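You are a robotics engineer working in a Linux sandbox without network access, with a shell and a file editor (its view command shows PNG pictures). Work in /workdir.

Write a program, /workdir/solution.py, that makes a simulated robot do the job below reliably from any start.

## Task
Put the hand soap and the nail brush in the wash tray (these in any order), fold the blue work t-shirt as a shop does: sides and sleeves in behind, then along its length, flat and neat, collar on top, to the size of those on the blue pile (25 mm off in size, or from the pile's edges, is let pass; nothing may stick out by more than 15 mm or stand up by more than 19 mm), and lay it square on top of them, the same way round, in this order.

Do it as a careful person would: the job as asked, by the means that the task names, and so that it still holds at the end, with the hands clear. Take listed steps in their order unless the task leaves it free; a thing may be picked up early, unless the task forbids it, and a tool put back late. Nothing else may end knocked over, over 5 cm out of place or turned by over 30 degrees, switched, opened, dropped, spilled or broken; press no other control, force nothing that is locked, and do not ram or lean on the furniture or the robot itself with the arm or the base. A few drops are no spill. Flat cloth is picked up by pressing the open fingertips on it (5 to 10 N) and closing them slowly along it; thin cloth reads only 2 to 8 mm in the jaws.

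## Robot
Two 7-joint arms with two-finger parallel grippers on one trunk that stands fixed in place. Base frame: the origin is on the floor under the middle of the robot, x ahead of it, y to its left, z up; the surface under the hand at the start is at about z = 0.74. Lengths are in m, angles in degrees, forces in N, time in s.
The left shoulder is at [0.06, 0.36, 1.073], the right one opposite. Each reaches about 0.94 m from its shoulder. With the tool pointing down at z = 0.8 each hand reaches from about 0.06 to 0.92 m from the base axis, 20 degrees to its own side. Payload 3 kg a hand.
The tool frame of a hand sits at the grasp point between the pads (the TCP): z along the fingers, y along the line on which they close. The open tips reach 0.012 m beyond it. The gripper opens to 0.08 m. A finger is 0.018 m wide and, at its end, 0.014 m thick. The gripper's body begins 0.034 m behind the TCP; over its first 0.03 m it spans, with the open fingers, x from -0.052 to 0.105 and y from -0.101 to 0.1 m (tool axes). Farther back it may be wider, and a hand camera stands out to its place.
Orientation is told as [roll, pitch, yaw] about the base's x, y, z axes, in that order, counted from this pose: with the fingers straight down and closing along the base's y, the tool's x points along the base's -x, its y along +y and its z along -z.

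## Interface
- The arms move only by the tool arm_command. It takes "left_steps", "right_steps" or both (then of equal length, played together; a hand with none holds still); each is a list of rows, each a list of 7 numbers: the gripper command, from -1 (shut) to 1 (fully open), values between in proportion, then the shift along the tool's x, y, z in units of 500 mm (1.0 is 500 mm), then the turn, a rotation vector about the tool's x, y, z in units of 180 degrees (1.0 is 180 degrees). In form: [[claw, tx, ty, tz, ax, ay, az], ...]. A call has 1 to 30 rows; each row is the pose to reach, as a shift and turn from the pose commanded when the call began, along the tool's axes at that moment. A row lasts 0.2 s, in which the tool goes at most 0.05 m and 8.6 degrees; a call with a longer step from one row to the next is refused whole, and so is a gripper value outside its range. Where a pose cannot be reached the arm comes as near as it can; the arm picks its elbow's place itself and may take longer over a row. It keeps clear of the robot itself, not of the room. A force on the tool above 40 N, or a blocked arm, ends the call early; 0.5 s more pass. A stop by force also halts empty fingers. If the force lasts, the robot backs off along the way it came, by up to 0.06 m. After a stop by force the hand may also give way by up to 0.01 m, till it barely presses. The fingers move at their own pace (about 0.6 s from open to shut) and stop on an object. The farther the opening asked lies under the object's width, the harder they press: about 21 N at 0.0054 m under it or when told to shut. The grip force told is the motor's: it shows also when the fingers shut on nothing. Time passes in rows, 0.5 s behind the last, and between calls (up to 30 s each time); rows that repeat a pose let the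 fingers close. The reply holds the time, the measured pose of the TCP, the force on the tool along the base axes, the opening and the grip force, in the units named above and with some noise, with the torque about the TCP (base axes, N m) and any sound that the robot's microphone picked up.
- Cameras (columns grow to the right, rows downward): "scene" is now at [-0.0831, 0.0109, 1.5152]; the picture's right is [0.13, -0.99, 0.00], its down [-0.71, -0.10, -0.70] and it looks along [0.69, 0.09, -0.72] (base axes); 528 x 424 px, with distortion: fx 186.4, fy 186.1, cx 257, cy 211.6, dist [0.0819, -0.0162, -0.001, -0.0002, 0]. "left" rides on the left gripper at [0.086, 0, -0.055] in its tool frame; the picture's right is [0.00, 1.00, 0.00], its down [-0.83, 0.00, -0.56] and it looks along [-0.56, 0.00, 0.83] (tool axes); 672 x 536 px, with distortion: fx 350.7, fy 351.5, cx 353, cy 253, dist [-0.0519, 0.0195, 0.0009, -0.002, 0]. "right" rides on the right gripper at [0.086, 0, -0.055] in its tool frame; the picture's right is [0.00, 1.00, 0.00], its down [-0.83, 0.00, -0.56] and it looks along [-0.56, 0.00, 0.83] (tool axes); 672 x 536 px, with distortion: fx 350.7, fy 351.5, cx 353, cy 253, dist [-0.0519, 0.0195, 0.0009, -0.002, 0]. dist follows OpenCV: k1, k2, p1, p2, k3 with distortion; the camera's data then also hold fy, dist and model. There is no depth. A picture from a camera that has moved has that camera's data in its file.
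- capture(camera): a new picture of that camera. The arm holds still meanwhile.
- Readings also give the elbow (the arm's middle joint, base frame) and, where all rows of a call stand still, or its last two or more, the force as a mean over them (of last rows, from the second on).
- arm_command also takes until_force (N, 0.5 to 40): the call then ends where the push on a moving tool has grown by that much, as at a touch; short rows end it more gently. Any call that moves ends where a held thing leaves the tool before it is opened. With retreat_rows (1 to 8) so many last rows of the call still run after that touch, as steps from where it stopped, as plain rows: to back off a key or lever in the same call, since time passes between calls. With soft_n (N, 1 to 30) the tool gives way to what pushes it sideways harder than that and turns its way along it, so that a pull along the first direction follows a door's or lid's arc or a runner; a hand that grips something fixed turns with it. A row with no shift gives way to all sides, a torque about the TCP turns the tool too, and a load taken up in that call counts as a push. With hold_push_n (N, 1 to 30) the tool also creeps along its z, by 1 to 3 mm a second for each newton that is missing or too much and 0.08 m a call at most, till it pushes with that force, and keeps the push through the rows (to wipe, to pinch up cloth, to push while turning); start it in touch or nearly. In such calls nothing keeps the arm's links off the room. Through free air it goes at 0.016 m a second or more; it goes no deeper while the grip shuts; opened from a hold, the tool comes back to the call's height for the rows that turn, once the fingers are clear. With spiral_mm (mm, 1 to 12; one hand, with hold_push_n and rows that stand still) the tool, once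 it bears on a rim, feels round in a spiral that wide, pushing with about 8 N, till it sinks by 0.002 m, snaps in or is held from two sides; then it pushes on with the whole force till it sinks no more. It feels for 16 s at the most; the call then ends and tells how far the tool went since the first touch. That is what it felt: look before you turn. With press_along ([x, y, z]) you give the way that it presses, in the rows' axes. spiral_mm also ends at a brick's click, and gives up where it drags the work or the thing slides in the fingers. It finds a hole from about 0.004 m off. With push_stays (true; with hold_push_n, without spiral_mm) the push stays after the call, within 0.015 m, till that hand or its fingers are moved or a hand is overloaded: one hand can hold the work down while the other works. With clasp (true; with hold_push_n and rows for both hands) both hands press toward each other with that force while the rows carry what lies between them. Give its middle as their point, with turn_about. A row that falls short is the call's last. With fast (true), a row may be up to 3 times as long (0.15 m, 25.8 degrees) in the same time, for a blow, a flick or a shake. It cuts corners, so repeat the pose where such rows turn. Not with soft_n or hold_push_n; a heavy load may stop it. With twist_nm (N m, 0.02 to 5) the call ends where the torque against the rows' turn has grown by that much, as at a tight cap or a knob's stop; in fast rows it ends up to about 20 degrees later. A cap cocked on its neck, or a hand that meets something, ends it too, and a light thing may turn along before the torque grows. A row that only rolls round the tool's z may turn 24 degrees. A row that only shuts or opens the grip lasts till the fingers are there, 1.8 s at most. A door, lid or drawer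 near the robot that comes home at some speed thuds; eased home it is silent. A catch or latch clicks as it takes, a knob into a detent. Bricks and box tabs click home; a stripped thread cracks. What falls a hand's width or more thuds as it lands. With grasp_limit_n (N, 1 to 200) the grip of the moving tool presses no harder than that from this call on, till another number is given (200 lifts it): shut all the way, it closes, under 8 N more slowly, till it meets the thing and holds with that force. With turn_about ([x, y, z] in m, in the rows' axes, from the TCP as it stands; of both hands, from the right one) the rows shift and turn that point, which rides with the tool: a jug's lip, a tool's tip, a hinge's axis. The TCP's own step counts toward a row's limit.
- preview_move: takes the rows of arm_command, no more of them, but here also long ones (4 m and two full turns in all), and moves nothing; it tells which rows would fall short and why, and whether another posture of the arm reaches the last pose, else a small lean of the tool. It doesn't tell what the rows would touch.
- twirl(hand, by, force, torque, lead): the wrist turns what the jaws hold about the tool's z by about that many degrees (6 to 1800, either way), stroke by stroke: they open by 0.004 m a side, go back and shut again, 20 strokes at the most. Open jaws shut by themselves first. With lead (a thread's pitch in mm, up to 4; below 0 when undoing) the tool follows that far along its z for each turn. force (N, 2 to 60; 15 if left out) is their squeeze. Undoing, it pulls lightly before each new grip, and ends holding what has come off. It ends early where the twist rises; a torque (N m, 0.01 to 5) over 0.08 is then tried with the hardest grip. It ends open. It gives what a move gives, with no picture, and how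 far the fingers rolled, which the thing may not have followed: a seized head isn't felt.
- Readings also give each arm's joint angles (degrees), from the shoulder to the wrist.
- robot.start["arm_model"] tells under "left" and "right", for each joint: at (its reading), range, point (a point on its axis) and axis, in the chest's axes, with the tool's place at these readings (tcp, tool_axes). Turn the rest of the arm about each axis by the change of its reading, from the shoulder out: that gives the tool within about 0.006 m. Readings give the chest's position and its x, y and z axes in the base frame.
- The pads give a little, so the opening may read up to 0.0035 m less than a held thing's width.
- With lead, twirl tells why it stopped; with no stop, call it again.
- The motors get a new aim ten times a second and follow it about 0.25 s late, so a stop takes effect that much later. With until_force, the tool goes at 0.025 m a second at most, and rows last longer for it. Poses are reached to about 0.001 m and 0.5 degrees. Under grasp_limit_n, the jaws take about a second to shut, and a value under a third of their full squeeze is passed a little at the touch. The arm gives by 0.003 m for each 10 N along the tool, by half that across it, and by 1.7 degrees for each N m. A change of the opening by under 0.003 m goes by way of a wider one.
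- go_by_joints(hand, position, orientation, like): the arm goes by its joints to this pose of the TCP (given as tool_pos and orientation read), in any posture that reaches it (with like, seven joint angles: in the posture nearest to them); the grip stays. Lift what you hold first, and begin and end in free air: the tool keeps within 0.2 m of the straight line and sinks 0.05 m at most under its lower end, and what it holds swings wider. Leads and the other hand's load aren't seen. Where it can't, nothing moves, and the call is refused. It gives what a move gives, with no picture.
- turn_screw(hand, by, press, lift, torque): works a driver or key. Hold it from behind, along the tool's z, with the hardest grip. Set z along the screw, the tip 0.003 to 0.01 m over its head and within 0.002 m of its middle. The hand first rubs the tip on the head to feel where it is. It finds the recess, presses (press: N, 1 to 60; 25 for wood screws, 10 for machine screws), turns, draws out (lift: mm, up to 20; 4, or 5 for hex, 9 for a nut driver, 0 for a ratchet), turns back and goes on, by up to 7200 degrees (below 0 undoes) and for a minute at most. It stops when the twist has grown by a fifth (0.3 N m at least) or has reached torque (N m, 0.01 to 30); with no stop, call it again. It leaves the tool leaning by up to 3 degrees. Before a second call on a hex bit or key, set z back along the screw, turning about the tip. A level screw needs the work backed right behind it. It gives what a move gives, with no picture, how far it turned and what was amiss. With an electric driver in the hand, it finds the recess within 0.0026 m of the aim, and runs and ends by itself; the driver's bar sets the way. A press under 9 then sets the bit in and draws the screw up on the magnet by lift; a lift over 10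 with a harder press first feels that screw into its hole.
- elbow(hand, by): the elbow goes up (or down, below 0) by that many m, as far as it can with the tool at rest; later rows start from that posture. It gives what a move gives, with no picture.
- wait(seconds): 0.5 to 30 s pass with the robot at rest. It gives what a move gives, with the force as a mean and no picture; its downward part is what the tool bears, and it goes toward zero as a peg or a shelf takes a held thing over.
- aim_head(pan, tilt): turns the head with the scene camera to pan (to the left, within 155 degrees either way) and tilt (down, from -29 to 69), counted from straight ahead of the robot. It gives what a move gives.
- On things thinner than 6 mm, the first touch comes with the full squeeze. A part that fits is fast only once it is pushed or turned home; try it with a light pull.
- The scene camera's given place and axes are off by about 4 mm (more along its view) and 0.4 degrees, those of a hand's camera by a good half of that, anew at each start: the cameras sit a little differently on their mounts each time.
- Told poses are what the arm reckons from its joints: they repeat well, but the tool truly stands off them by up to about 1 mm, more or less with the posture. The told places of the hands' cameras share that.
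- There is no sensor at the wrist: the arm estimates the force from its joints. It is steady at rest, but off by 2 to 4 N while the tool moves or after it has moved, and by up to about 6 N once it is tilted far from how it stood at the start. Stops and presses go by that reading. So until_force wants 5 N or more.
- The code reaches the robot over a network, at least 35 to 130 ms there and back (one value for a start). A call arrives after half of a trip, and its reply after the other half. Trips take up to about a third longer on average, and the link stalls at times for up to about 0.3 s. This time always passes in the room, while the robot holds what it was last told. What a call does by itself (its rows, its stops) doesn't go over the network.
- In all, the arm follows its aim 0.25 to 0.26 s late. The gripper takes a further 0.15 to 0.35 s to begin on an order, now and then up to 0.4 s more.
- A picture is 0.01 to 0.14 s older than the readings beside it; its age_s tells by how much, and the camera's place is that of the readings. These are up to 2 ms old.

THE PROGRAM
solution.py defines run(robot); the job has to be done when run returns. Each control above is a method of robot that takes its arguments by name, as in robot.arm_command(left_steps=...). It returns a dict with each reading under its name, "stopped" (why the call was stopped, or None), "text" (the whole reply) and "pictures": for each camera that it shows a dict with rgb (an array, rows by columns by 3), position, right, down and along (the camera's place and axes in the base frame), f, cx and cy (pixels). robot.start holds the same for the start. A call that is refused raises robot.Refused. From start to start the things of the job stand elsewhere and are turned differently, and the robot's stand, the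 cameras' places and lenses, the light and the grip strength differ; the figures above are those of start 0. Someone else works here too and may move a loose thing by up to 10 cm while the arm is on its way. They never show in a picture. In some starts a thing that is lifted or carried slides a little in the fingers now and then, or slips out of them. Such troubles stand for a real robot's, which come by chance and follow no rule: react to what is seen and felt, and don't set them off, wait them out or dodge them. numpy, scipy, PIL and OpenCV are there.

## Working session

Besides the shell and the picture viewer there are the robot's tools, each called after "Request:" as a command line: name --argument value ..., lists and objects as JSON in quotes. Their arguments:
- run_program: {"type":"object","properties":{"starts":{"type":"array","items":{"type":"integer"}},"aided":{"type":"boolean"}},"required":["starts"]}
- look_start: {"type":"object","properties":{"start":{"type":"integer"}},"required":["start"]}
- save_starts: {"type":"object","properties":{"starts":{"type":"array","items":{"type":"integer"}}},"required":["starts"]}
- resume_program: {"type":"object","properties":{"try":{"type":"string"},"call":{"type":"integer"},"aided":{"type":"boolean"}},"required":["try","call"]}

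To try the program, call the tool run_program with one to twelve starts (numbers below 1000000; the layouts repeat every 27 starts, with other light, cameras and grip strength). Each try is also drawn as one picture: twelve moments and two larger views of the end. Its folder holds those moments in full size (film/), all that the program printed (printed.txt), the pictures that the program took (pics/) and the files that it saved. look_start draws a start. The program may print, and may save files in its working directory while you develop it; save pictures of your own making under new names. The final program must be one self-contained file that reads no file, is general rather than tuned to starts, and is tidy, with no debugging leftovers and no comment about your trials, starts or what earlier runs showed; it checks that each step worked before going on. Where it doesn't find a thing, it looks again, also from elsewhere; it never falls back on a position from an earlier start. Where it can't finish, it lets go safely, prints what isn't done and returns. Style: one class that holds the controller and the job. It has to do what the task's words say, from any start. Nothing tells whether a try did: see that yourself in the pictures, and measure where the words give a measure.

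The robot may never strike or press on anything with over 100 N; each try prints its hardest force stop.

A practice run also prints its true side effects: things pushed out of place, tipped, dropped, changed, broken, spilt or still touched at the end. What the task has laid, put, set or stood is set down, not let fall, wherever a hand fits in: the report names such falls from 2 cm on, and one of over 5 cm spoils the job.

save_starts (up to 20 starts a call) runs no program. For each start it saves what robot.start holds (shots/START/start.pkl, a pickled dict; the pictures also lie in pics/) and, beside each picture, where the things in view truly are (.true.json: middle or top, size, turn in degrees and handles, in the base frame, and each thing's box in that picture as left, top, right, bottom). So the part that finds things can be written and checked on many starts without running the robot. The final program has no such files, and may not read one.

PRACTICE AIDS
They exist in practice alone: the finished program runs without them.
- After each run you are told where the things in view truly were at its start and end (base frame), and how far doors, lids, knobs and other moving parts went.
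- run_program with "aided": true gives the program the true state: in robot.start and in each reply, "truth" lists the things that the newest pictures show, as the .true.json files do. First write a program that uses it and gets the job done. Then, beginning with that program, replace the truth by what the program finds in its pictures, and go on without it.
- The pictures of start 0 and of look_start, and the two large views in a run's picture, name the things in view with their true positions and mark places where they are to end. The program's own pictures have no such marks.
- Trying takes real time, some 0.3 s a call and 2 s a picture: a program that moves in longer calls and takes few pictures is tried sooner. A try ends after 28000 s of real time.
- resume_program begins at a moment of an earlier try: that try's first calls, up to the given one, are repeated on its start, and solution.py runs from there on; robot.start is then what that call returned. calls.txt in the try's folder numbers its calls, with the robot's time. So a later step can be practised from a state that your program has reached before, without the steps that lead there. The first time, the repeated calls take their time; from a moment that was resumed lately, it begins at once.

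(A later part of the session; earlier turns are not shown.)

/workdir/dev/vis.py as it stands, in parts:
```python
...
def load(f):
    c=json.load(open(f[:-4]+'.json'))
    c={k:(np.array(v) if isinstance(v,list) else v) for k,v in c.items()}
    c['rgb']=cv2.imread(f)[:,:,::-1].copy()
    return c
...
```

```bash
cd /workdir; cat src/d_fold.py src/z_run.py
```

```text
    # ---- folding ----

    def fold_sides(self, hem, shoulder):
        """Lift the shirt by the far fold line, lay the near side down backward, then the middle over both sides."""
        heading = heading_of(hem - shoulder)
        spots = {"left": tips_at("left", hem - HEM_INSET * unit(heading), PRESSED - 0.001, heading - 180),
                 "right": tips_at("right", shoulder + SHOULDER_INSET * unit(heading), PRESSED - 0.001, heading)}
        self.travel({hand: [shifted(spot, z=0.12)] for hand, spot in spots.items()})
        self.pinch(spots)
        right, far = -0.06, self.table_front + 0.02 + FOLDED_WIDTH
        left = right + FOLD_LINE - HEM_INSET - SHOULDER_INSET + 0.008

        def at(back, height, skew=0.0, short=0.0):
            return ((far - back + skew, left - 1.2 * short), TABLE + height), ((far - back - skew, right - short), TABLE + height)

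        self.lead([at(0.08, 0.2, short=0.06), at(0.05, 0.5, 0.012), at(0.145, 0.382, 0.012)], (-90, 90))
        self.lead([at(0.285, 0.269, 0.012), at(0.315, 0.245, 0.012)], (-90, 90), speed=0.15)
        self.lead([at(0.26, 0.225), at(RIDGE + 0.07, 0.068), at(RIDGE, 0.022)], (-90, 90), speed=0.15)
        self.let_go(0.04, [(0.02, 0, 0.025)] * 2)

    def measure_strip(self):
        """The shirt with its sides in: [x, y between the collar's peaks, heading toward them, length, width]."""
        points = GRID[self.find_shirt(0.2, CLOTH + 0.004)]
        ys, far = profile(points, 0, 1)
        near = profile(points, 0, -1)[1]
        body = (ys > ys[0] + 0.07) & (ys < ys[-1] - 0.05)
        slope, offset = fit_line(ys[body], (far + near)[body] / 2)
        axis = vec(offset, 0, heading_of((-slope, -1)))
        local = in_frame(points, axis)
        collar, hem = local[np.abs(local[:, 1]) < 0.1, 0].max(), local[np.abs(local[:, 1]) < 0.1, 0].min()
        fold = local[np.abs(local[:, 0] - collar + FOLDED_LENGTH) < 0.02, 1]
        return vec(*from_frame(axis, collar, (fold.max() + fold.min()) / 2), axis[2], collar - hem, np.ptp(fold))

    @staticmethod
    def across(middle, z, heading, half, leans, pitch=0):
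        """Both hands' poses on a fold that lies across a heading, their wrists leaning outward."""
        left, ahead = unit(heading + 90), pitch * unit(heading)
        return {"left": reaching("left", middle + half * left, z, heading - 90, lean=ahead - leans[0] * left),
                "right": reaching("right", middle - half * left, z, heading + 90, lean=ahead + leans[1] * left)}

    def lift_by_cross_fold(self, strip):
        """Pinch the cross fold near both ends and lift it, so that the two halves hang back to back. Tells half the hands' span."""
        fold, half = from_frame(strip, -FOLDED_LENGTH, 0), strip[4] / 2 - EDGE_INSET
        left = unit(strip[2] + 90)
        spots = {"left": tips_at("left", fold + half * left, PRESSED, strip[2] - 90, 12),
                 "right": tips_at("right", fold - half * left, PRESSED - 0.001, strip[2] + 90, 24)}
        self.travel({"left": [pose((0.7, fold[1] + 0.2), 1.05, -90), shifted(spots["left"], (0, 0.05), 0.15)],
                     "right": [pose((0.55, -0.25), 1.0), shifted(spots["right"], (0, -0.25), 0.12)]})
        self.travel({hand: [shifted(spot, z=0.07)] for hand, spot in spots.items()})
        self.pinch(spots)
        self.sweep([self.across(fold + (0, -0.04), 0.87, -85, half, (12, 26)), self.across(fold + (0, -0.15), 1.03, -70, half, (12, 26)),
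                    self.across(vec(0.68, -0.08), 1.15, -45, half, (12, 30))])
        return half

    def lay_on_pile(self, half):
        """Lay the hanging shirt on the pile, the collar first, and draw it smooth toward the near edge."""
        def over(ahead, height, leans, pitch):
            return self.across(from_frame(self.pile, ahead - PILE_BEHIND, 0), PILE_TOP + height, self.pile[2], half, leans, pitch)

        self.sweep([self.across(vec(0.73, -0.19), 1.16, -5, half, (20, 24)), over(0.36, 0.375, (30, 15), 0)], rest=3)
        self.sweep([over(0.35, 0.34, (30, 15), 0), over(0.19, 0.2, (30, 20), 15), over(0.07, 0.075, (30, 24), 30),
                    over(0.02, 0.03, (30, 24), 45)], speed=0.14)
        self.let_go(0.026, [-axes_of(self.aim[hand])[:, 2] * (0.045, 0.045, 0.022) for hand in HANDS])

    def misfit(self, picture):
        """How far the edges of the shirt on the pile are from the pile's (left, right, fold, collar), and how far any bit sticks out."""
        mask = ndimage.binary_fill_holes(self.seen(picture, "blue", PILE_TOP + 0.01)) & covered_by(self.pile, 0.15)
        local = in_frame(GRID[patches(grown(grown(mask, -0.002), 0.002), 0.02)[0]], self.pile)
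        offsets, bulges = [], []
        for axis, side, edge in ((1, 1, FOLDED_WIDTH / 2), (1, -1, FOLDED_WIDTH / 2), (0, -1, PILE_BEHIND), (0, 1, PILE_AHEAD - 0.015)):
            stations, reach = profile(local, axis, side)
            usual = np.median(side * reach[np.abs(stations - stations.mean()) < 0.4 * np.ptp(stations)])
            offsets.append(usual - edge)
            bulges.append((side * reach).max() - usual)
        return vec(*offsets), vec(*bulges)

    # ---- the job ----

    def put_down(self):
        """Lower whatever is still held onto the table, and let go."""
        held = [hand for hand in HANDS if self.gap[hand] == 0 and self.opening(hand) > ONE_PLY]
        if held:
            ends = {hand: pose((0.7, np.clip(self.aim[hand][1], *sorted((0.1, SHOULDER[hand][1] + 0.05)))), TABLE + 0.03, self.aim[hand][3]) for hand in held}
            self.move({hand: [pose(end, max(self.aim[hand][2], TABLE + 0.1), end[3]), shifted(end, z=0.03)] for hand, end in ends.items()})
            self.move({hand: [shifted(end, z=-0.015)] for hand, end in ends.items()}, until_force=6)
        self.grip(dict.fromkeys(HANDS, WIDE), rows=1)

    def stand_clear(self):
        self.travel({hand: self.way_up(hand, SHOULDER[hand][1]) for hand in HANDS}, gaps=dict.fromkeys(HANDS, WIDE))

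    def attempt(self, step, undone):
        """Run a step; where it fails, let go safely and tell what is not done."""
        try:
            step()
            return True
        except (RuntimeError, self.robot.Refused) as trouble:
            print(f"Not done: {undone} ({trouble}).")
            self.put_down()
            return False

    def fold_and_stack(self):
        self.slide_tray(min(self.table_end - 0.04, 0.68))
        self.fold_sides(*self.spread_shirt())
        strip = self.measure_strip()
        self.fetch_pile()
        self.lay_on_pile(self.lift_by_cross_fold(strip))
        self.travel({"left": [pose((0.5, 0.1), 1.0, -45)], "right": [pose((0.45, self.pile[1] - 0.1), 1.05, 60)]})
        self.misfit(self.look_over(self.pile))

    def work(self):
        if self.attempt(lambda: self.fill_tray(self.take_stock()), "the tray is not filled and the shirt is not folded"):
            self.attempt(self.fold_and_stack, "the shirt does not lie neatly folded on the pile")
            self.attempt(self.return_pile, "the pile is not back in its place")
            self.attempt(lambda: self.slide_tray(self.tray_home[1]), "the tray is not back in its place")
        self.attempt(self.stand_clear, "the hands are not clear")


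def run(robot):
    Job(robot).work()
```

```bash
cd /workdir; cat dev/devjob.py dev/which.py dev/full.py dev/rfull.py; echo ------; cat dev/r12.py; echo -----; cat dev/r13.py; echo ----; cat dev/fin.py dev/pf.py dev/ov.py dev/t2.py
```

```text
import time, traceback, json
np.set_printoptions(suppress=True, precision=3, linewidth=200)
T0 = time.time()


def note(*a):
    with open("log.txt", "a") as f:
        print(*a, file=f)


class Dev(Job):
    calls = 0

    def __init__(self, robot):
        if "clock" not in robot.start:
            robot.start = robot.wait(seconds=0.5)
        super().__init__(robot)
        for h in HANDS:
            o = self.opening(h)
            self.gap[h] = 0 if o < 0.02 else WIDE if o > 0.07 else o

    def play(self, rows, **options):
        goal = {h: r[-1][0] for h, r in rows.items()}
        ok = super().play(rows, **options)
        self.calls += (len(next(iter(rows.values()))) + 29) // 30
        s = self.state
        who = [f.name for f in traceback.extract_stack()[:-1] if f.name not in ("play", "move", "travel", "run", "<module>") and "runpy" not in f.filename]
        note(f"#{self.calls} t={s['clock']:.1f} r={time.time()-T0:.0f}", ">".join(who[-2:]), options or "", "STOP " + str(s["stopped"])[:70] if s["stopped"] else "")
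        for h in rows:
            m = self.measured(h, self.aim[h][3]); e = m - goal[h]
            off = f" OFF {e}" if np.linalg.norm(e[:3]) > 0.004 or np.abs(e[3:]).max() > 2 else ""
            note("     ", h[0], m[:3], m[3:].round(), "op", self.opening(h), "F", s[h + "_force"], off)
            if s["stopped"] or "OFF" in off: note("        q", s[h + "_joint angles"])
        t = [l for l in s["text"].split("\n") if not l.startswith(("left_", "right_", "clock", "chest", "head"))]
        if s["stopped"] or "out of reach" in s["text"] or any(np.linalg.norm(self.measured(h, 0)[:3] - goal[h][:3]) > 0.02 for h in rows): note("        TEXT", " | ".join(t)[:600])
        return ok

    def look(self, hand):
        p = self.snap(hand)
        return self.sort_colours(hand, dict(p))

    def snap(self, cam):
        s = self.robot.capture(camera=cam); self.calls += 1
        t = s.get("truth"); t = (t["things"] if isinstance(t, dict) else t) or []
        sh = [x for x in t if x["name"] == "blue work t-shirt" and "own_corners" in x]
        note(f"#{self.calls} pic {cam}", {k: sh[0][k] for k in ("own_corners", "neck", "top_z")} if sh else "")
        for x in t:
            if x["name"] == "folded blue t-shirt" and x["centre"][2] > 0.76: note("      true pile", x["centre"], x["yaw"] + 90)
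        return s["pictures"][cam]

    def spot(self, picture, name):
        b = super().spot(picture, name)
        note("   spot", name, b)
        return b


def guarded(job, *steps):
    try:
        for step in steps:
            step()
    except Exception:
        note(traceback.format_exc()); print(traceback.format_exc()[-300:])

STARTS = {0: (0.465, 0.245, 0.623, -0.306), 1: (0.617, 0.253, 0.526, -0.303), 2: (0.602, 0.261, 0.539, -0.216), 3: (0.509, 0.238, 0.496, -0.217), 4: (0.501, 0.215, 0.485, -0.294), 5: (0.525, 0.171, 0.517, -0.202), 6: (0.585, 0.184, 0.524, -0.249), 7: (0.644, 0.163, 0.517, -0.297), 8: (0.617, 0.261, 0.612, -0.336), 9: (0.584, 0.246, 0.571, -0.321), 10: (0.645, 0.228, 0.53, -0.285), 11: (0.515, 0.227, 0.539, -0.201), 12: (0.663, 0.223, 0.572, -0.331), 13: (0.556, 0.23, 0.575, -0.241), 14: (0.632, 0.224, 0.519, -0.265), 15: (0.578, 0.223, 0.549, -0.257), 16: (0.495, 0.183, 0.521, -0.292), 17: (0.608, 0.248, 0.587, -0.257), 18: (0.558, 0.245, 0.485, -0.273), 19: (0.585, 0.263, 0.535, -0.336), 20: (0.627, 0.207, 0.551, -0.277), 21: (0.512, 0.206, 0.576, -0.302), 22: (0.621, 0.187, 0.557, -0.347), 23: (0.526, 0.205, 0.606, -0.262), 24: (0.593, 0.173, 0.512, -0.259), 25: (0.45, 0.311, 0.549, -0.131), 26: (0.652, 0.185, 0.567, -0.202), 27: (0.638, 0.283, 0.506, -0.253), 28: (0.526, 0.168, 0.618, -0.226)}
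def which(robot):
    v = np.array(list(robot.start['left_tool_pos'][:2]) + list(robot.start['right_tool_pos'][:2]))
    return min(STARTS, key=lambda s: np.abs(np.array(STARTS[s]) - v).sum())


class Full(Dev):
    def holding(self):
        self.snap("scene")
        super().holding()

    def side_fold_line(self, mask):
        r = super().side_fold_line(mask); note("   FOLDLINE", r)
        return r

    def measure_strip(self):
        r = super().measure_strip(); note("   STRIP", r); print("strip", r)
        return r

    def misfit(self, picture):
        r = super().misfit(picture); note("   MISFIT", r); print("misfit", r)
        return r

    def attempt(self, step, undone):
        def wrapped():
            try:
                step()
            except Exception as e:
                note(traceback.format_exc()); self.snap("scene")
                raise RuntimeError(str(e))
        return super().attempt(wrapped, undone)

    def inspect(self):
        self.look_over(self.pile); self.snap("scene")
        self.travel({"right": [pose((0.5, -0.6), 1.1)], "left": [pose((0.68, self.pile[1] + 0.42), 1.0, -90, (0, -40)), pose((0.72, self.pile[1] + 0.36), 0.85, -90, (0, -50))]})
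        self.snap("left")




def run(robot):
    j = Full(robot)
    j.work()
    guarded(j, j.inspect)
------


class X(Full):
    def lay_open(self):
        v = self.variant
        span = (0.53, 0.50, 0.50, 0.51)[v]
        edge, slant, yaws = self.table_front, (0.16, 0.16, 0.16, 0.26)[v], (0, 180)
        right = max(-0.13, self.pile[1] + 0.27)
        left = right + span
        def hang(x, y, z, dip):
            return (((x, y), z + dip / 2), ((x, y - np.sqrt(span ** 2 - dip ** 2)), z - dip / 2))
        self.lead([(((0.7, 0.25), 1.0), ((0.7, -0.15), 1.1)), hang(0.55, 0.36, 1.33, -0.06)], yaws)
        self.lead([hang(edge - 0.09, left - slant, 1.2, 0), hang(edge - 0.09, left - slant, 1.08, (0.22, 0.22, 0.26, 0.26)[v])], yaws, rest=3)
        dips = ((-0.02,) * 6, (-0.02,) * 6, (0.12, 0.1, 0.06, 0.02, 0, -0.02), (0.06, 0.05, 0.02, 0, -0.02, -0.02))[v]
        self.lead([hang(edge - 0.075, left - slant, TABLE + 0.25, dips[0])], yaws)
        places = []
        for (drawn, slope, rest), dip in zip(((0.26, 70, 0.9), (0.26, 45, 0.7), (0.27, 25, 0.5), (0.30, 10, 0.3), (0.345, 3, 0)), dips[1:]):
            ends = [(edge, CLOTH + 0.004) + (drawn + extra) * unit(slope) for extra in (dip / 2, -dip / 2)]
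            places.append([((x, left + y - slant * rest), z) for (x, z), y in zip(ends, (0, -np.sqrt(span ** 2 - dip ** 2)))])
        self.lead(places, yaws)
        self.let_go(0.04, [(0, 0.04, 0.01), (0, -0.04, 0.01)])


def run(robot):
    j = X(robot)
    j.variant = which(robot) % 4
    note("VARIANT", j.variant)
    def go():
        j.fill_tray(j.take_stock())
        j.slide_tray(min(j.table_end - 0.04, 0.68))
        j.take_from_heap(); j.lay_open()
        line = j.side_fold_line(j.find_shirt(0.15, CLOTH))
        print("variant", j.variant, line)
        if line is not None:
            j.fold_sides(*line); j.measure_strip()
    guarded(j, go)
-----

LEFT_REACH = (0.765, -0.33)
class X(Dev):
    def drag_pile(self, xy):
        way, yaw = xy - self.pile[:2], self.pile[2]
        press = tips_at("right", from_frame(self.pile, -0.02, 0), PILE_TOP - 0.007, yaw, lean=12)
        self.travel({"right": [shifted(press, z=0.09), shifted(press, z=0.015)], **self.aside("right")}, gaps={"right": WIDE})
        idle = self.state["right_force"][2]
        ok = self.move({"right": [press]}, speed=0.02)
        if ok:
            f = self.state["right_force"][2] - idle
            press = shifted(press, z=-np.clip((self.force - f) / 2300, -0.002, 0.005))
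            ok = self.move({"right": [press, shifted(press, way * (1 + 0.003 / np.linalg.norm(way)))]}, speed=0.05)
            self.out.append(f"drag{self.force}({f:.0f}>{self.state['right_force'][2]-idle:.0f})" + ("" if ok else "STOP"))
        else:
            self.out.append("pressSTOP")
        self.travel({"right": [shifted(self.aim["right"], z=0.07)]})
        return self.pile[:2] + self.aim["right"][:2] - press[:2]

    def fetch_pile(self):
        for _ in range(6):
            turn = PILE_TURN - self.pile[2] if self.pile[2] < PILE_TURN - 8 else 0
            heading = self.pile[2] + turn
            goal = vec(*from_frame(vec(*LEFT_REACH, heading), -PILE_AHEAD, EDGE_INSET - FOLDED_WIDTH / 2), heading)
            run_up = np.radians(turn) * TURN_RADIUS ** 2 / 0.12
            target = goal[:2] - run_up * unit(heading + 90 - turn / 2)
            if np.linalg.norm(target - self.pile[:2]) > 0.035:
                self.view_pile(self.drag_pile(target)); self.out[-1] += f"e{np.linalg.norm(target - self.pile[:2])*1000:.0f}"
            elif turn:
                self.view_pile(self.shove("right", self.pile, goal, 90))
            else:
                return

    def shove(self, hand, box, goal, side, lean=0):
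        strokes = [self.stroke(hand, box, goal, side, lean, share) for share in (1, 0.6, 0.3, 0)]
        if side == -90 and self.trail:
            strokes = [[p - vec(0, 0, 0, 180, 0, 0) for p in s] for s in strokes]
        strokes = [[shifted(p, z=self.dz) for p in s] for s in strokes]
        start, *path = max(strokes, key=lambda path: min(0, *(spare_reach(hand, place) for place in path)))
        self.travel({hand: [shifted(start, z=0.12), shifted(start, z=0.03)], **self.aside(hand)}, gaps={hand: WIDE})
        ok = self.move({hand: [start]}, until_force=8) and self.move({hand: path}, speed=self.speed)
        self.out.append(f"s{side:.0f}" + ("" if ok else "STOP"))
        end = self.aim[hand]
        clear = shifted(end, -0.015 * unit(box[2] + side), 0.004)
        self.travel({hand: [clear, shifted(clear, z=0.08)]})
        return box[:2] + end[:2] - path[0][:2]

    def return_pile(self, lean):
        home = self.pile_home
        for _ in range(6):
            ahead, left = -in_frame(self.pile[:2], home)
            if abs(left) < 0.02 and ahead < 0.02:
                return
            side = 90 * np.sign(left) if abs(left) >= 0.02 else 0
            self.view_pile(self.shove("right", self.pile, home, side, lean=lean))


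def run(robot):
    j = X(robot); n = which(robot); j.out = []; j.trail = False; j.dz = 0; j.speed = 0.1
    def go():
        j.fill_tray(j.take_stock())
        j.view_pile(j.pile); j.pile_home = j.pile
        for k in range(3):
            j.force = (8, 11, 14)[(n + k) % 3]; j.trail = False; j.dz = 0; j.speed = 0.1
            j.fetch_pile()
            v = (n + k) % 4
            j.trail, lean, j.dz, j.speed = ((False, 14, 0, 0.1), (True, 10, 0, 0.1), (False, 14, 0.002, 0.1), (False, 14, 0, 0.05))[v]
            j.out.append(f"| V{v}:"); j.return_pile(lean); j.out.append(f"err{np.linalg.norm(j.pile[:2]-j.pile_home[:2])*1000:.0f},{j.pile[2]-j.pile_home[2]:.0f} ||")
    guarded(j, go)
    note("RESULT", *j.out)
----
# fin.py rundirs : view after the lay (MISFIT) and at the end, in the pile's frame; low side view
import sys,glob,re; sys.path.insert(0,'/workdir/dev')
from pv import *
from pf import before
def truth_at(d,f):
    pics=[x for x in sorted(glob.glob(d+'/pics/*.png')) if '/000_' not in x]; k=-1; t=None
    for l in open(d+'/log.txt'):
        if l.startswith('#') and ' pic ' in l:
            k+=1
            if k>pics.index(f): break
        m=re.search(r'true pile \[([\d.-]+), ([\d.-]+), [\d.]+\] ([\d.-]+)',l)
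        if m: t=list(map(float,m.groups()))
    return t
cols=[]
for d in sys.argv[1:]:
    a=before(d,'MISFIT')
    if not a: continue
    b=sorted(glob.glob(d+'/pics/*_right.png'))[-1]; c=sorted(glob.glob(d+'/pics/*_left.png'))[-1]
    ims=[pv(f,*truth_at(d,f),0.79,0.0011)[:,:,::-1] for f in (a[-1],b)]
    s=cv2.imread(c); s=cv2.resize(np.clip(s[60:380,130:580]*1.3,0,255).astype(np.uint8),(ims[0].shape[1],284))
    cols.append(np.vstack(ims+[s]))
cv2.imwrite('/workdir/tmp/b.png',np.hstack(cols))
# pf.py MARK [offset] rundirs... : the picture taken last before each MARK line in log.txt (offset pictures later)
import sys,glob,os
def before(d,mark,off=0):
    pics=[f for f in sorted(glob.glob(d+'/pics/*.png')) if not os.path.basename(f).startswith('000_')]
    k=-1; out=[]
    for l in open(d+'/log.txt'):
        if l.startswith('#') and ' pic ' in l: k+=1
        if mark in l and 0<=k+off<len(pics): out.append(pics[k+off])
    return out
if __name__=='__main__':
    for d in sys.argv[3:]: print(*before(d,sys.argv[1],int(sys.argv[2])))
# ov.py out res x0 x1 y0 y1 z cols files...   top views
import sys; sys.path.insert(0,'/workdir/dev')
from vis import *
out=sys.argv[1]; res,x0,x1,y0,y1,z=map(float,sys.argv[2:8]); cols=int(sys.argv[8])
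ims=[]
for f in sys.argv[9:]:
    c=load(f); g=150/np.percentile(c['rgb'].max(2),75)
    im=ortho(c,z,(x0,x1),(y0,y1),res,gain=g*1.35)
    cv2.putText(im,f.replace('runs/','').replace('/pics','')[:-4],(30,14),0,0.45,(0,0,0),1,cv2.LINE_AA); ims.append(im)
while len(ims)%cols: ims.append(np.zeros_like(ims[0]))
save(out,np.vstack([np.hstack(ims[i:i+cols]) for i in range(0,len(ims),cols)]))
import sys,glob,json; sys.path.insert(0,'/workdir/dev'); import vis
src=''.join(open(f).read() for f in sorted(glob.glob('/workdir/src/[a-y]_*.py'))); exec(src)
np.set_printoptions(suppress=True,precision=3,linewidth=200)
def job(front=0.534,end=0.70):
    j=Job.__new__(Job); j.table_colour={}; j.table_front=front; j.table_end=end; j.pile=vec(0.83,-0.5,0,0.35,0.278); return j
def pic(j,f):
    hand='left' if 'left' in f else 'right'
    import os; first=sorted(glob.glob(os.path.dirname(f)+f'/*_{hand}.png'))
    first=[x for x in first if not x.endswith('000_'+hand+'.png')][0]
    if hand not in j.table_colour: j.sort_colours(hand,vis.load(first))
    return j.sort_colours(hand,vis.load(f))
if __name__=='__main__':
    for f in '013_start17/pics/065_left.png 013_start0/pics/080_left.png 013_start11/pics/081_left.png 013_start15/pics/081_left.png 013_start25/pics/065_left.png 013_start3/pics/080_left.png'.split():
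        j=job(); print(f,j.side_fold_line(j.shirt_in(pic(j,'/workdir/runs/'+f),CLOTH)))
    j=job(); j.pile=vec(0.631,-0.347,18.4,0.348,0.275); print(j.misfit(pic(j,'/workdir/runs/028_start17/pics/121_right.png')))
    j=job(); j.pile=vec(0.631,-0.347,18.4,0.348,0.275); print(j.misfit(pic(j,'/workdir/runs/028_start17/pics/094_right.png')))
    print(j.spot(pic(j,'/workdir/runs/028_start17/pics/121_right.png'),'pile'))
```

```bash
cd /workdir; ls; ls runs 2>/dev/null | tail -40
```

```text
dev
pics
runs
shots
solution.py
src
start0
tmp
023_start2
023_start3
023_start4
023_start5
024_start0
024_start2
024_start3
024_start5
025_start17
026_start17
027_start17
028_start17
029_start1
029_start13
029_start19
029_start22
029_start25
029_start26
029_start4
029_start7
030_start10
030_start11
030_start12
030_start13
030_start14
030_start15
030_start20
030_start21
030_start22
030_start23
030_start8
030_start9
031_start0
031_start1
031_start2
031_start3
031_start4
031_start5
031_start6
031_start7
```

```bash
cd /workdir; python dev/ov.py tmp/a.png 0.0018 0.47 0.98 -0.32 0.5 0.744 3 $(python dev/pf.py FOLDLINE 0 runs/030_start{8,12,20,9,13,21,10,14,22,11,15,23}); python dev/fin.py runs/029_start{1,4,25,26}; grep -h "VARIANT\|FOLDLINE\|STRIP" runs/030_start{8,12,20,9,13,21,10,14,22,11,15,23}/log.txt
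```

```text
VARIANT 0
   FOLDLINE (array([0.794, 0.416]), array([ 0.711, -0.173]))
   STRIP [  0.681  -0.106 -89.84    0.683   0.26 ]
VARIANT 0
   FOLDLINE (array([0.774, 0.417]), array([ 0.732, -0.163]))
   STRIP [  0.684  -0.128 -91.114   0.68    0.266]
VARIANT 0
   FOLDLINE (array([0.777, 0.418]), array([ 0.716, -0.184]))
   STRIP [  0.681  -0.104 -90.145   0.68    0.236]
VARIANT 1
   FOLDLINE None
VARIANT 1
   FOLDLINE (array([0.772, 0.373]), array([ 0.713, -0.193]))
   STRIP [  0.705  -0.081 -88.172   0.659   0.252]
VARIANT 1
   FOLDLINE (array([0.781, 0.378]), array([ 0.69, -0.21]))
   STRIP [  0.692  -0.093 -89.246   0.674   0.243]
VARIANT 2
   FOLDLINE None
VARIANT 2
   FOLDLINE None
VARIANT 2
   FOLDLINE None
VARIANT 3
   FOLDLINE None
VARIANT 3
   FOLDLINE None
VARIANT 3
   FOLDLINE None
```

View /workdir/tmp/a.png

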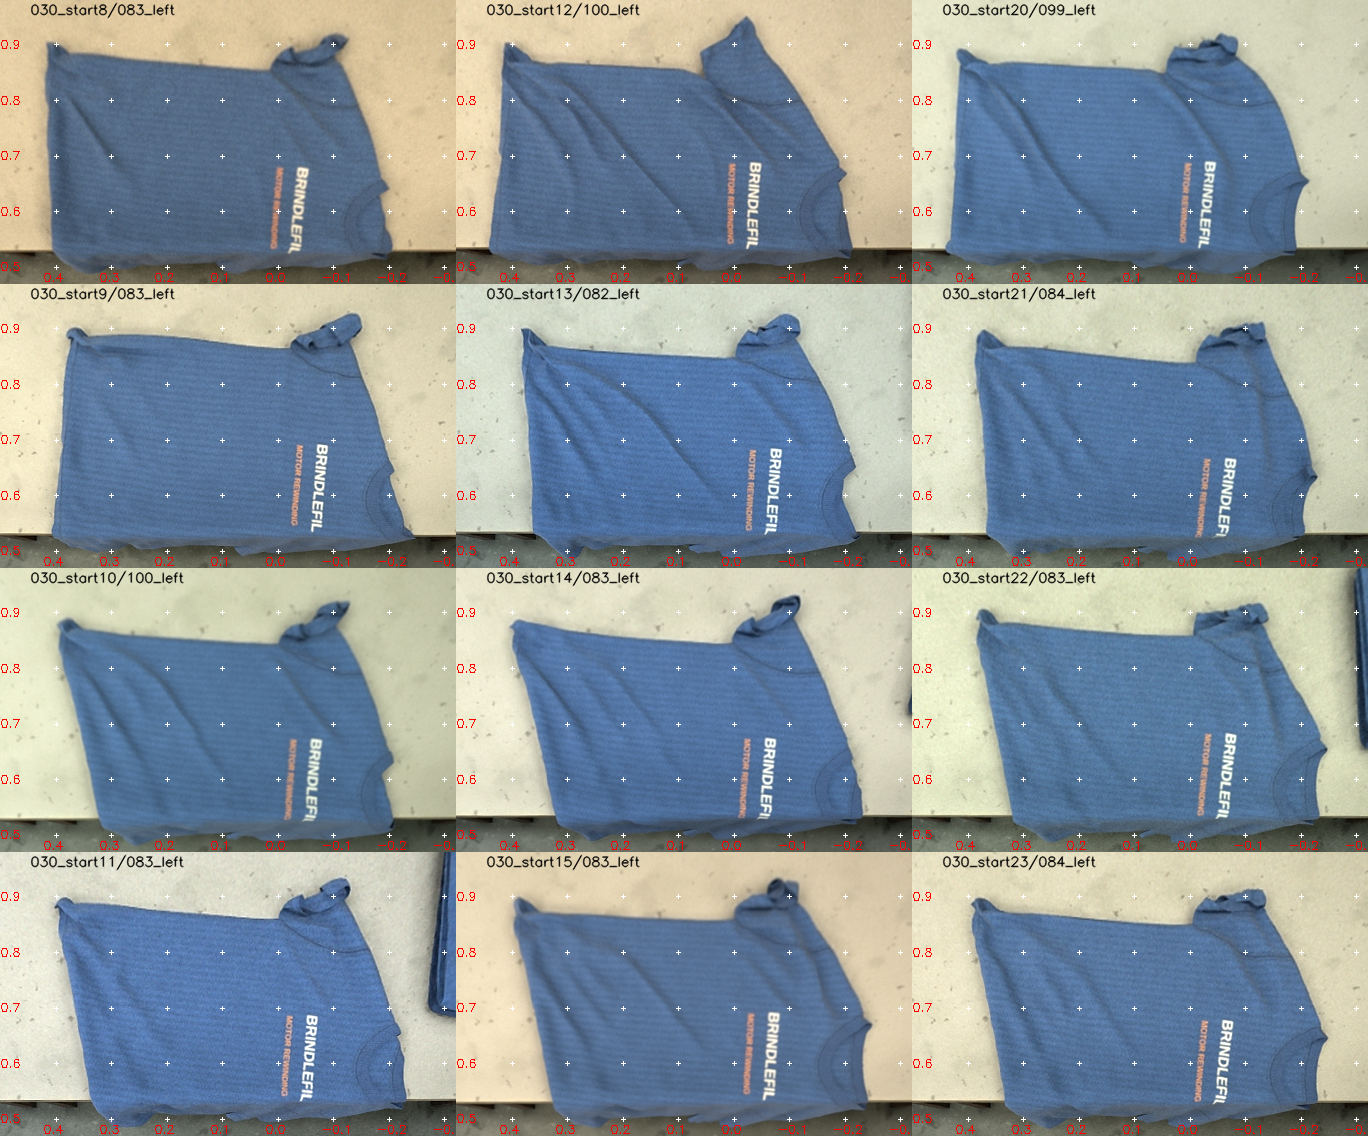

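View /workdir/tmp/b.png

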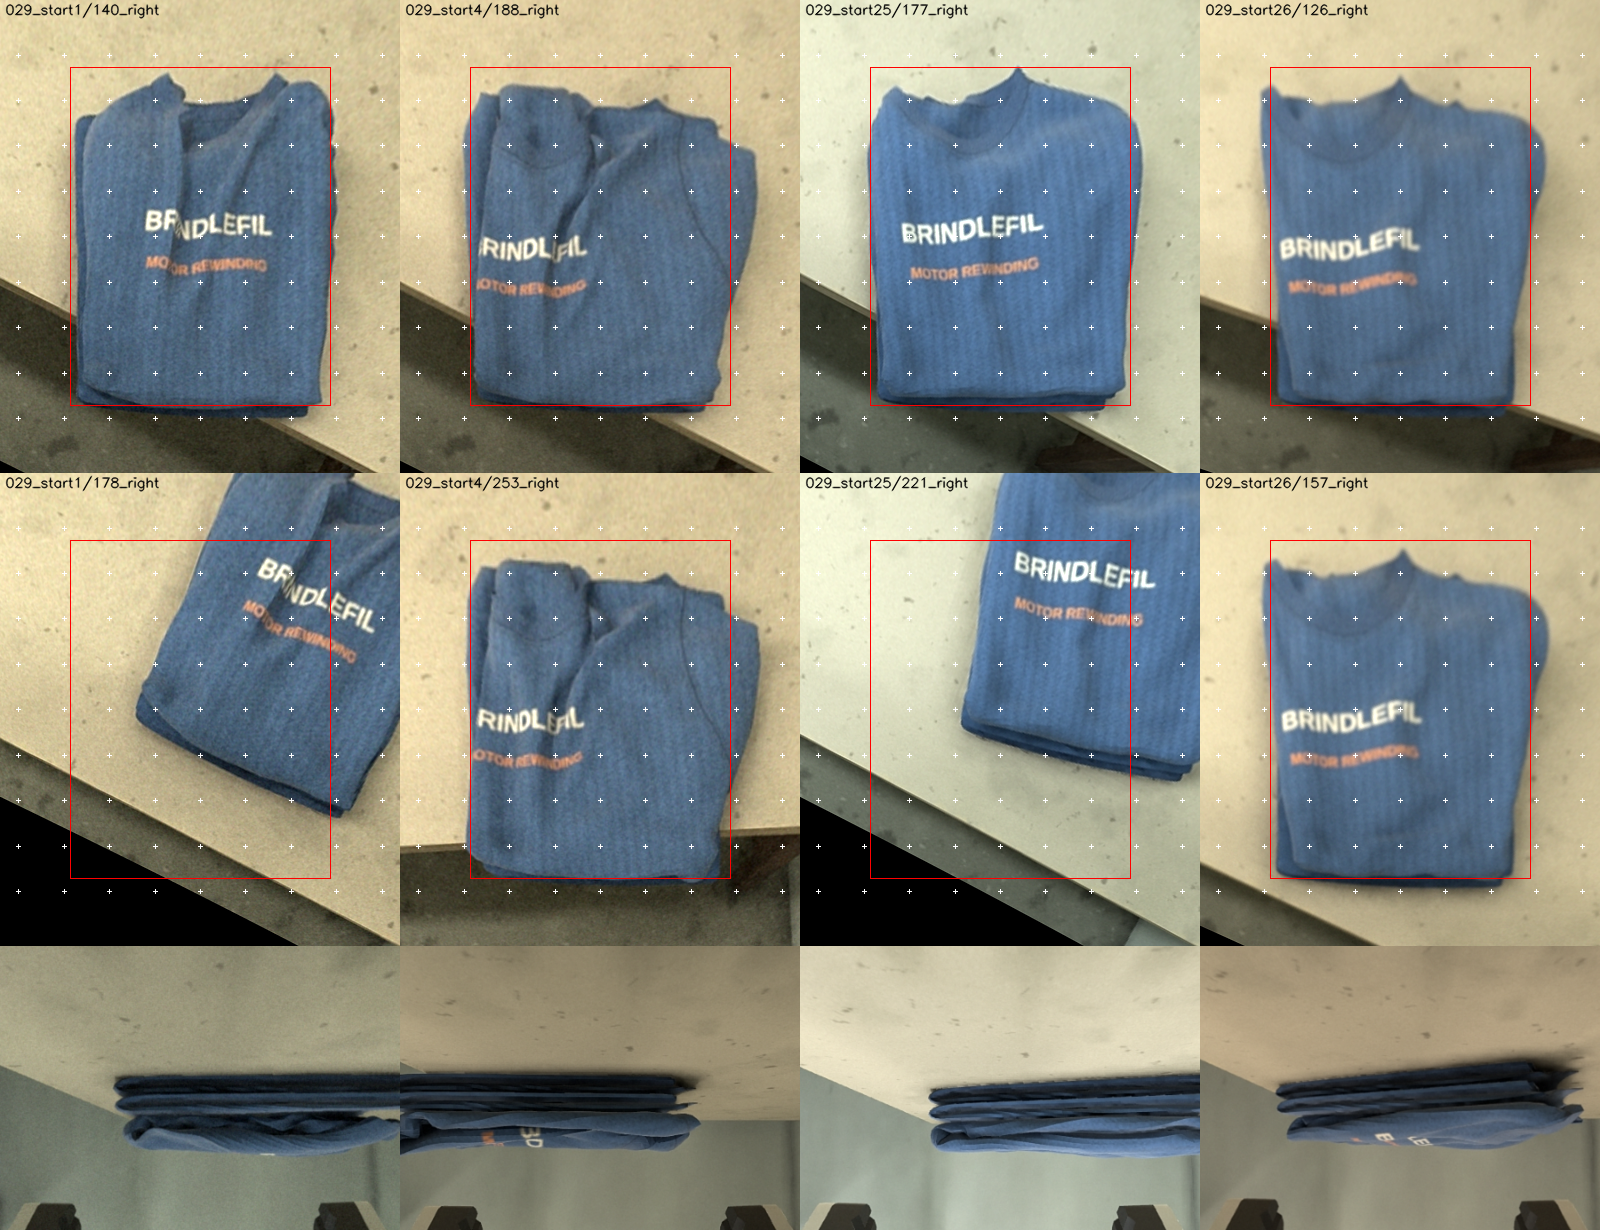

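```bash
cd /workdir; ls runs/029_start4 runs/029_start4/film; grep -A8 "fold_sides\|lead>sweep" runs/030_start8/log.txt | grep -v "pic\|true" | tail -42 | cut -c1-150
```

```text
runs/029_start4:
calls.txt
film
film.png
log.txt
pics
printed.txt
solution.py

runs/029_start4/film:
00_0s.png
01_24s.png
02_53s.png
03_92s.png
04_120s.png
05_138s.png
06_168s.png
07_205s.png
08_260s.png
09_336s.png
10_421s.png
11_471s.png
      r [ 0.455 -0.289  1.   ] [180.  -0.   0.] op 0.0032 F [-2.1, 3.8, -0.4] 
#61 t=117.5 r=919 lead>sweep  
      l [0.864 0.399 0.765] [-0.  6.  0.] op 0.0034 F [-0.5, -0.9, 2.3] 
      r [ 0.884 -0.129  0.768] [180.  23.   6.] op 0.0032 F [-0.2, 4.7, 1.7] 
#63 t=118.7 r=944 let_go>grip  
      l [0.864 0.399 0.765] [-0.  6.  0.] op 0.0403 F [0.6, 1.7, 1.9] 
      r [ 0.884 -0.13   0.767] [180.  23.   6.] op 0.0401 F [0.1, 2.2, -0.2] 
#64 t=120.5 r=963 lay_open>let_go  
--
#67 t=130.4 r=976 go>fold_sides  
      l [0.792 0.399 0.872] [-98.  -0.   0.] op 0.0799 F [0.1, 1.5, 0.3] 
      r [ 0.714 -0.149  0.874] [82. -0.  0.] op 0.0799 F [-0.8, -0.2, -0.9] 
#68 t=132.0 r=982 fold_sides>pinch  
      l [0.791 0.399 0.769] [-98.  -0.   0.] op 0.0799 F [0.2, 3.8, 1.8] 
      r [ 0.714 -0.149  0.77 ] [82. -0.  0.] op 0.0799 F [-0.5, 0.4, 0.3] 
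#69 t=133.2 r=998 fold_sides>pinch  
      l [0.792 0.399 0.755] [-98.  -0.   0.] op 0.0799 F [-0.1, 1.6, 7.7] 
      r [ 0.715 -0.149  0.756] [82. -0.  0.] op 0.0799 F [-1.4, -1.2, 3.8] 
#70 t=137.6 r=1075 pinch>grip  
      l [0.792 0.399 0.755] [-98.   0.  -0.] op 0.0043 F [0.7, 1.8, 5.2] 
      r [ 0.714 -0.149  0.756] [82.  0.  0.] op 0.0049 F [-1.3, 0.0, 5.3] 
#71 t=141.8 r=1142 lead>sweep  
      l [0.689 0.555 1.122] [-90.  -0.   0.] op 0.0041 F [0.1, -4.1, -0.1] 
      r [ 0.661 -0.058  1.124] [90.  0.  0.] op 0.0049 F [-0.2, 4.6, -2.1] 
#73 t=144.7 r=1184 lead>sweep  
      l [0.517 0.557 0.985] [-90.  -0.   0.] op 0.0041 F [1.0, -3.4, -0.1] 
      r [ 0.493 -0.058  0.987] [90.  0. -0.] op 0.0049 F [-1.6, 5.8, -1.8] 
#75 t=148.6 r=1233 lead>sweep  
      l [0.781 0.555 0.762] [-90.  -0.   0.] op 0.0041 F [0.7, -3.3, 1.5] 
      r [ 0.779 -0.058  0.765] [90.  0.  0.] op 0.0049 F [-2.7, 6.0, 1.6]  OFF [-0.001  0.002  0.003 -0.     0.1    0.1  ]
        q [12.0, 70.5, 20.0, 53.7, -22.1, 58.7, -59.2]
#77 t=150.3 r=1253 let_go>grip  
      l [0.78  0.556 0.762] [-90.  -0.   0.] op 0.0401 F [1.3, 0.9, 0.7] 
      r [ 0.779 -0.058  0.765] [90.  0.  0.] op 0.04 F [-2.9, 0.7, -0.4]  OFF [-0.001  0.002  0.003 -0.001  0.2    0.3  ]
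        q [11.9, 70.4, 20.1, 54.1, -22.1, 58.4, -59.2]
#78 t=151.9 r=1262 fold_sides>let_go  
      l [0.8   0.558 0.851] [-90.  -0.   0.] op 0.0401 F [-0.2, 1.3, 0.4] 
      r [ 0.799 -0.06   0.853] [90.  0.  0.] op 0.04 F [-1.4, -0.8, 0.5] 
#79 t=155.9 r=1266 measure_strip>find_shirt  
      l [0.551 0.199 1.25 ] [-0. -0.  0.] op 0.0799 F [0.9, 2.2, 1.1] 
      r [ 0.549 -0.45   1.251] [-0.  0.  0.] op 0.0799 F [-2.0, 1.9, 0.5] 
   STRIP [  0.681  -0.106 -89.84    0.683   0.26 ]
```

View /workdir/runs/029_start4/film.png

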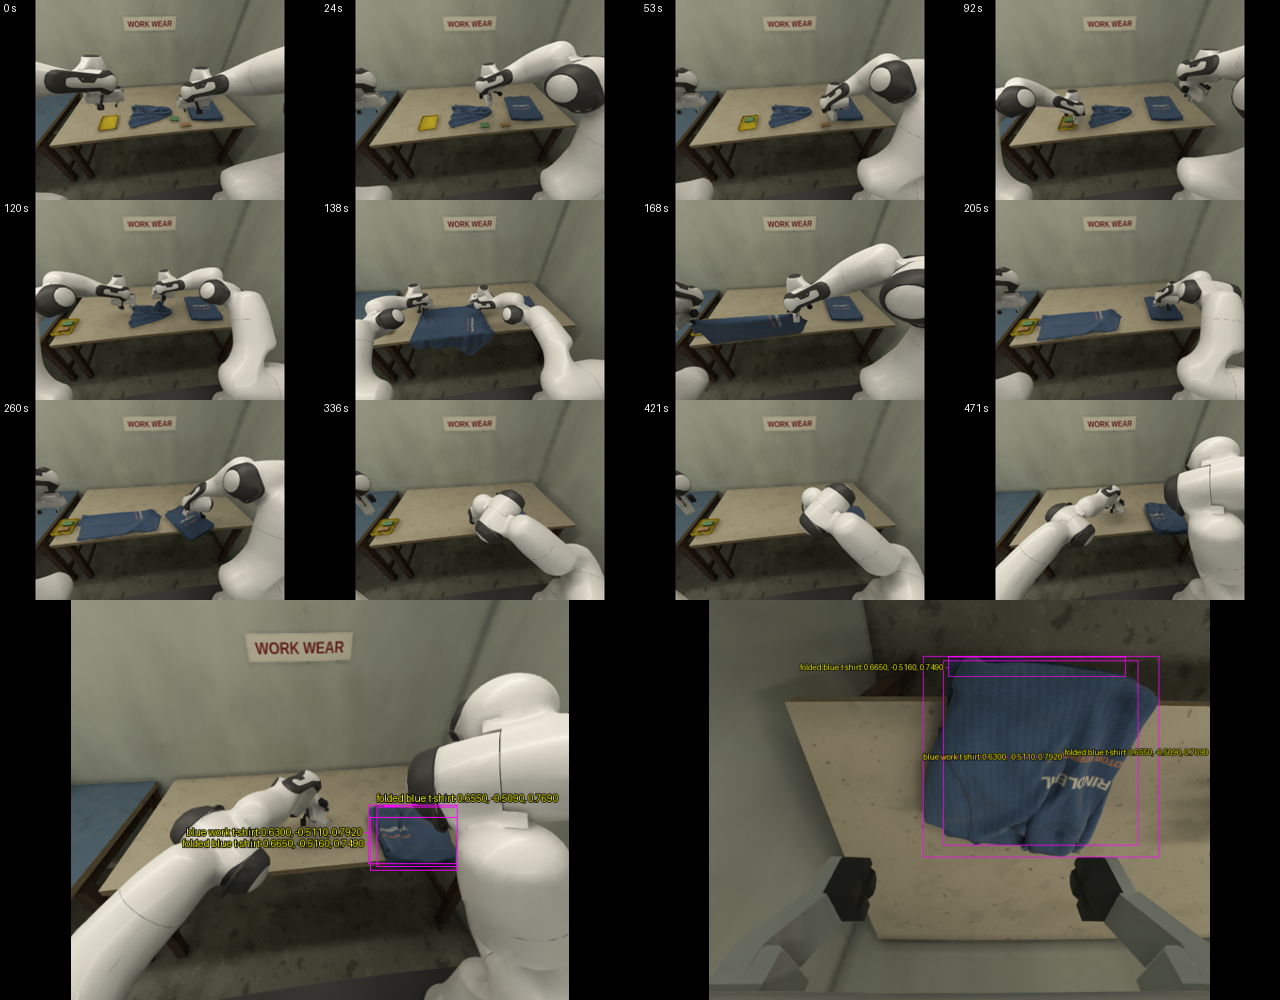

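```bash
cd /workdir; cat runs/029_start4/printed.txt; cat shots/0/pics/*scene.true.json 2>/dev/null | python -c "
import json,sys
t=json.load(sys.stdin)
t=t['things'] if isinstance(t,dict) else t
for x in t:
    if 'blue' in x['name'] or 'pile' in x['name'] or 'place' in x['name']: print(x)
" || ls shots/0 shots/0/pics; python dev/ov.py tmp/a.png 0.0013 0.5 0.88 -0.2 0.66 0.748 2 $(python dev/pf.py STRIP 0 runs/030_start{8,12,20,13,21})
```

```text
strip [  0.683  -0.137 -88.731   0.724   0.266]
misfit (array([0.008, 0.018, 0.008, 0.001]), array([0.007, 0.019, 0.003, 0.018]))
Not done: the pile is not back in its place (the pile does not slide back).
{'name': 'blue work t-shirt', 'centre': [0.768, -0.025, 0.764], 'corners': [[0.797, -0.212, 0.749], [0.835, 0.141, 0.783], [0.605, 0.129, 0.742], [0.745, -0.239, 0.753]], 'top_z': 0.812, 'own_corners': [[0.737, 0.151, 0.75], [0.764, 0.064, 0.741], [0.823, 0.102, 0.741], [0.798, 0.022, 0.784]], 'lies_open': 0.22, 'neck': [0.762, 0.011, 0.776], 'box': [250, 184, 321, 219]}
{'name': 'folded blue t-shirt', 'centre': [0.803, -0.542, 0.769], 'size': [0.286, 0.372, 0.02], 'yaw': -97.0, 'tilt': 0, 'foot_top_z': [0.76, 0.779], 'box': [348, 183, 414, 231]}
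{'name': 'folded blue t-shirt', 'centre': [0.807, -0.555, 0.749], 'size': [0.286, 0.372, 0.02], 'yaw': -99.0, 'tilt': 0, 'foot_top_z': [0.736, 0.762], 'box': [349, 199, 413, 235]}
```

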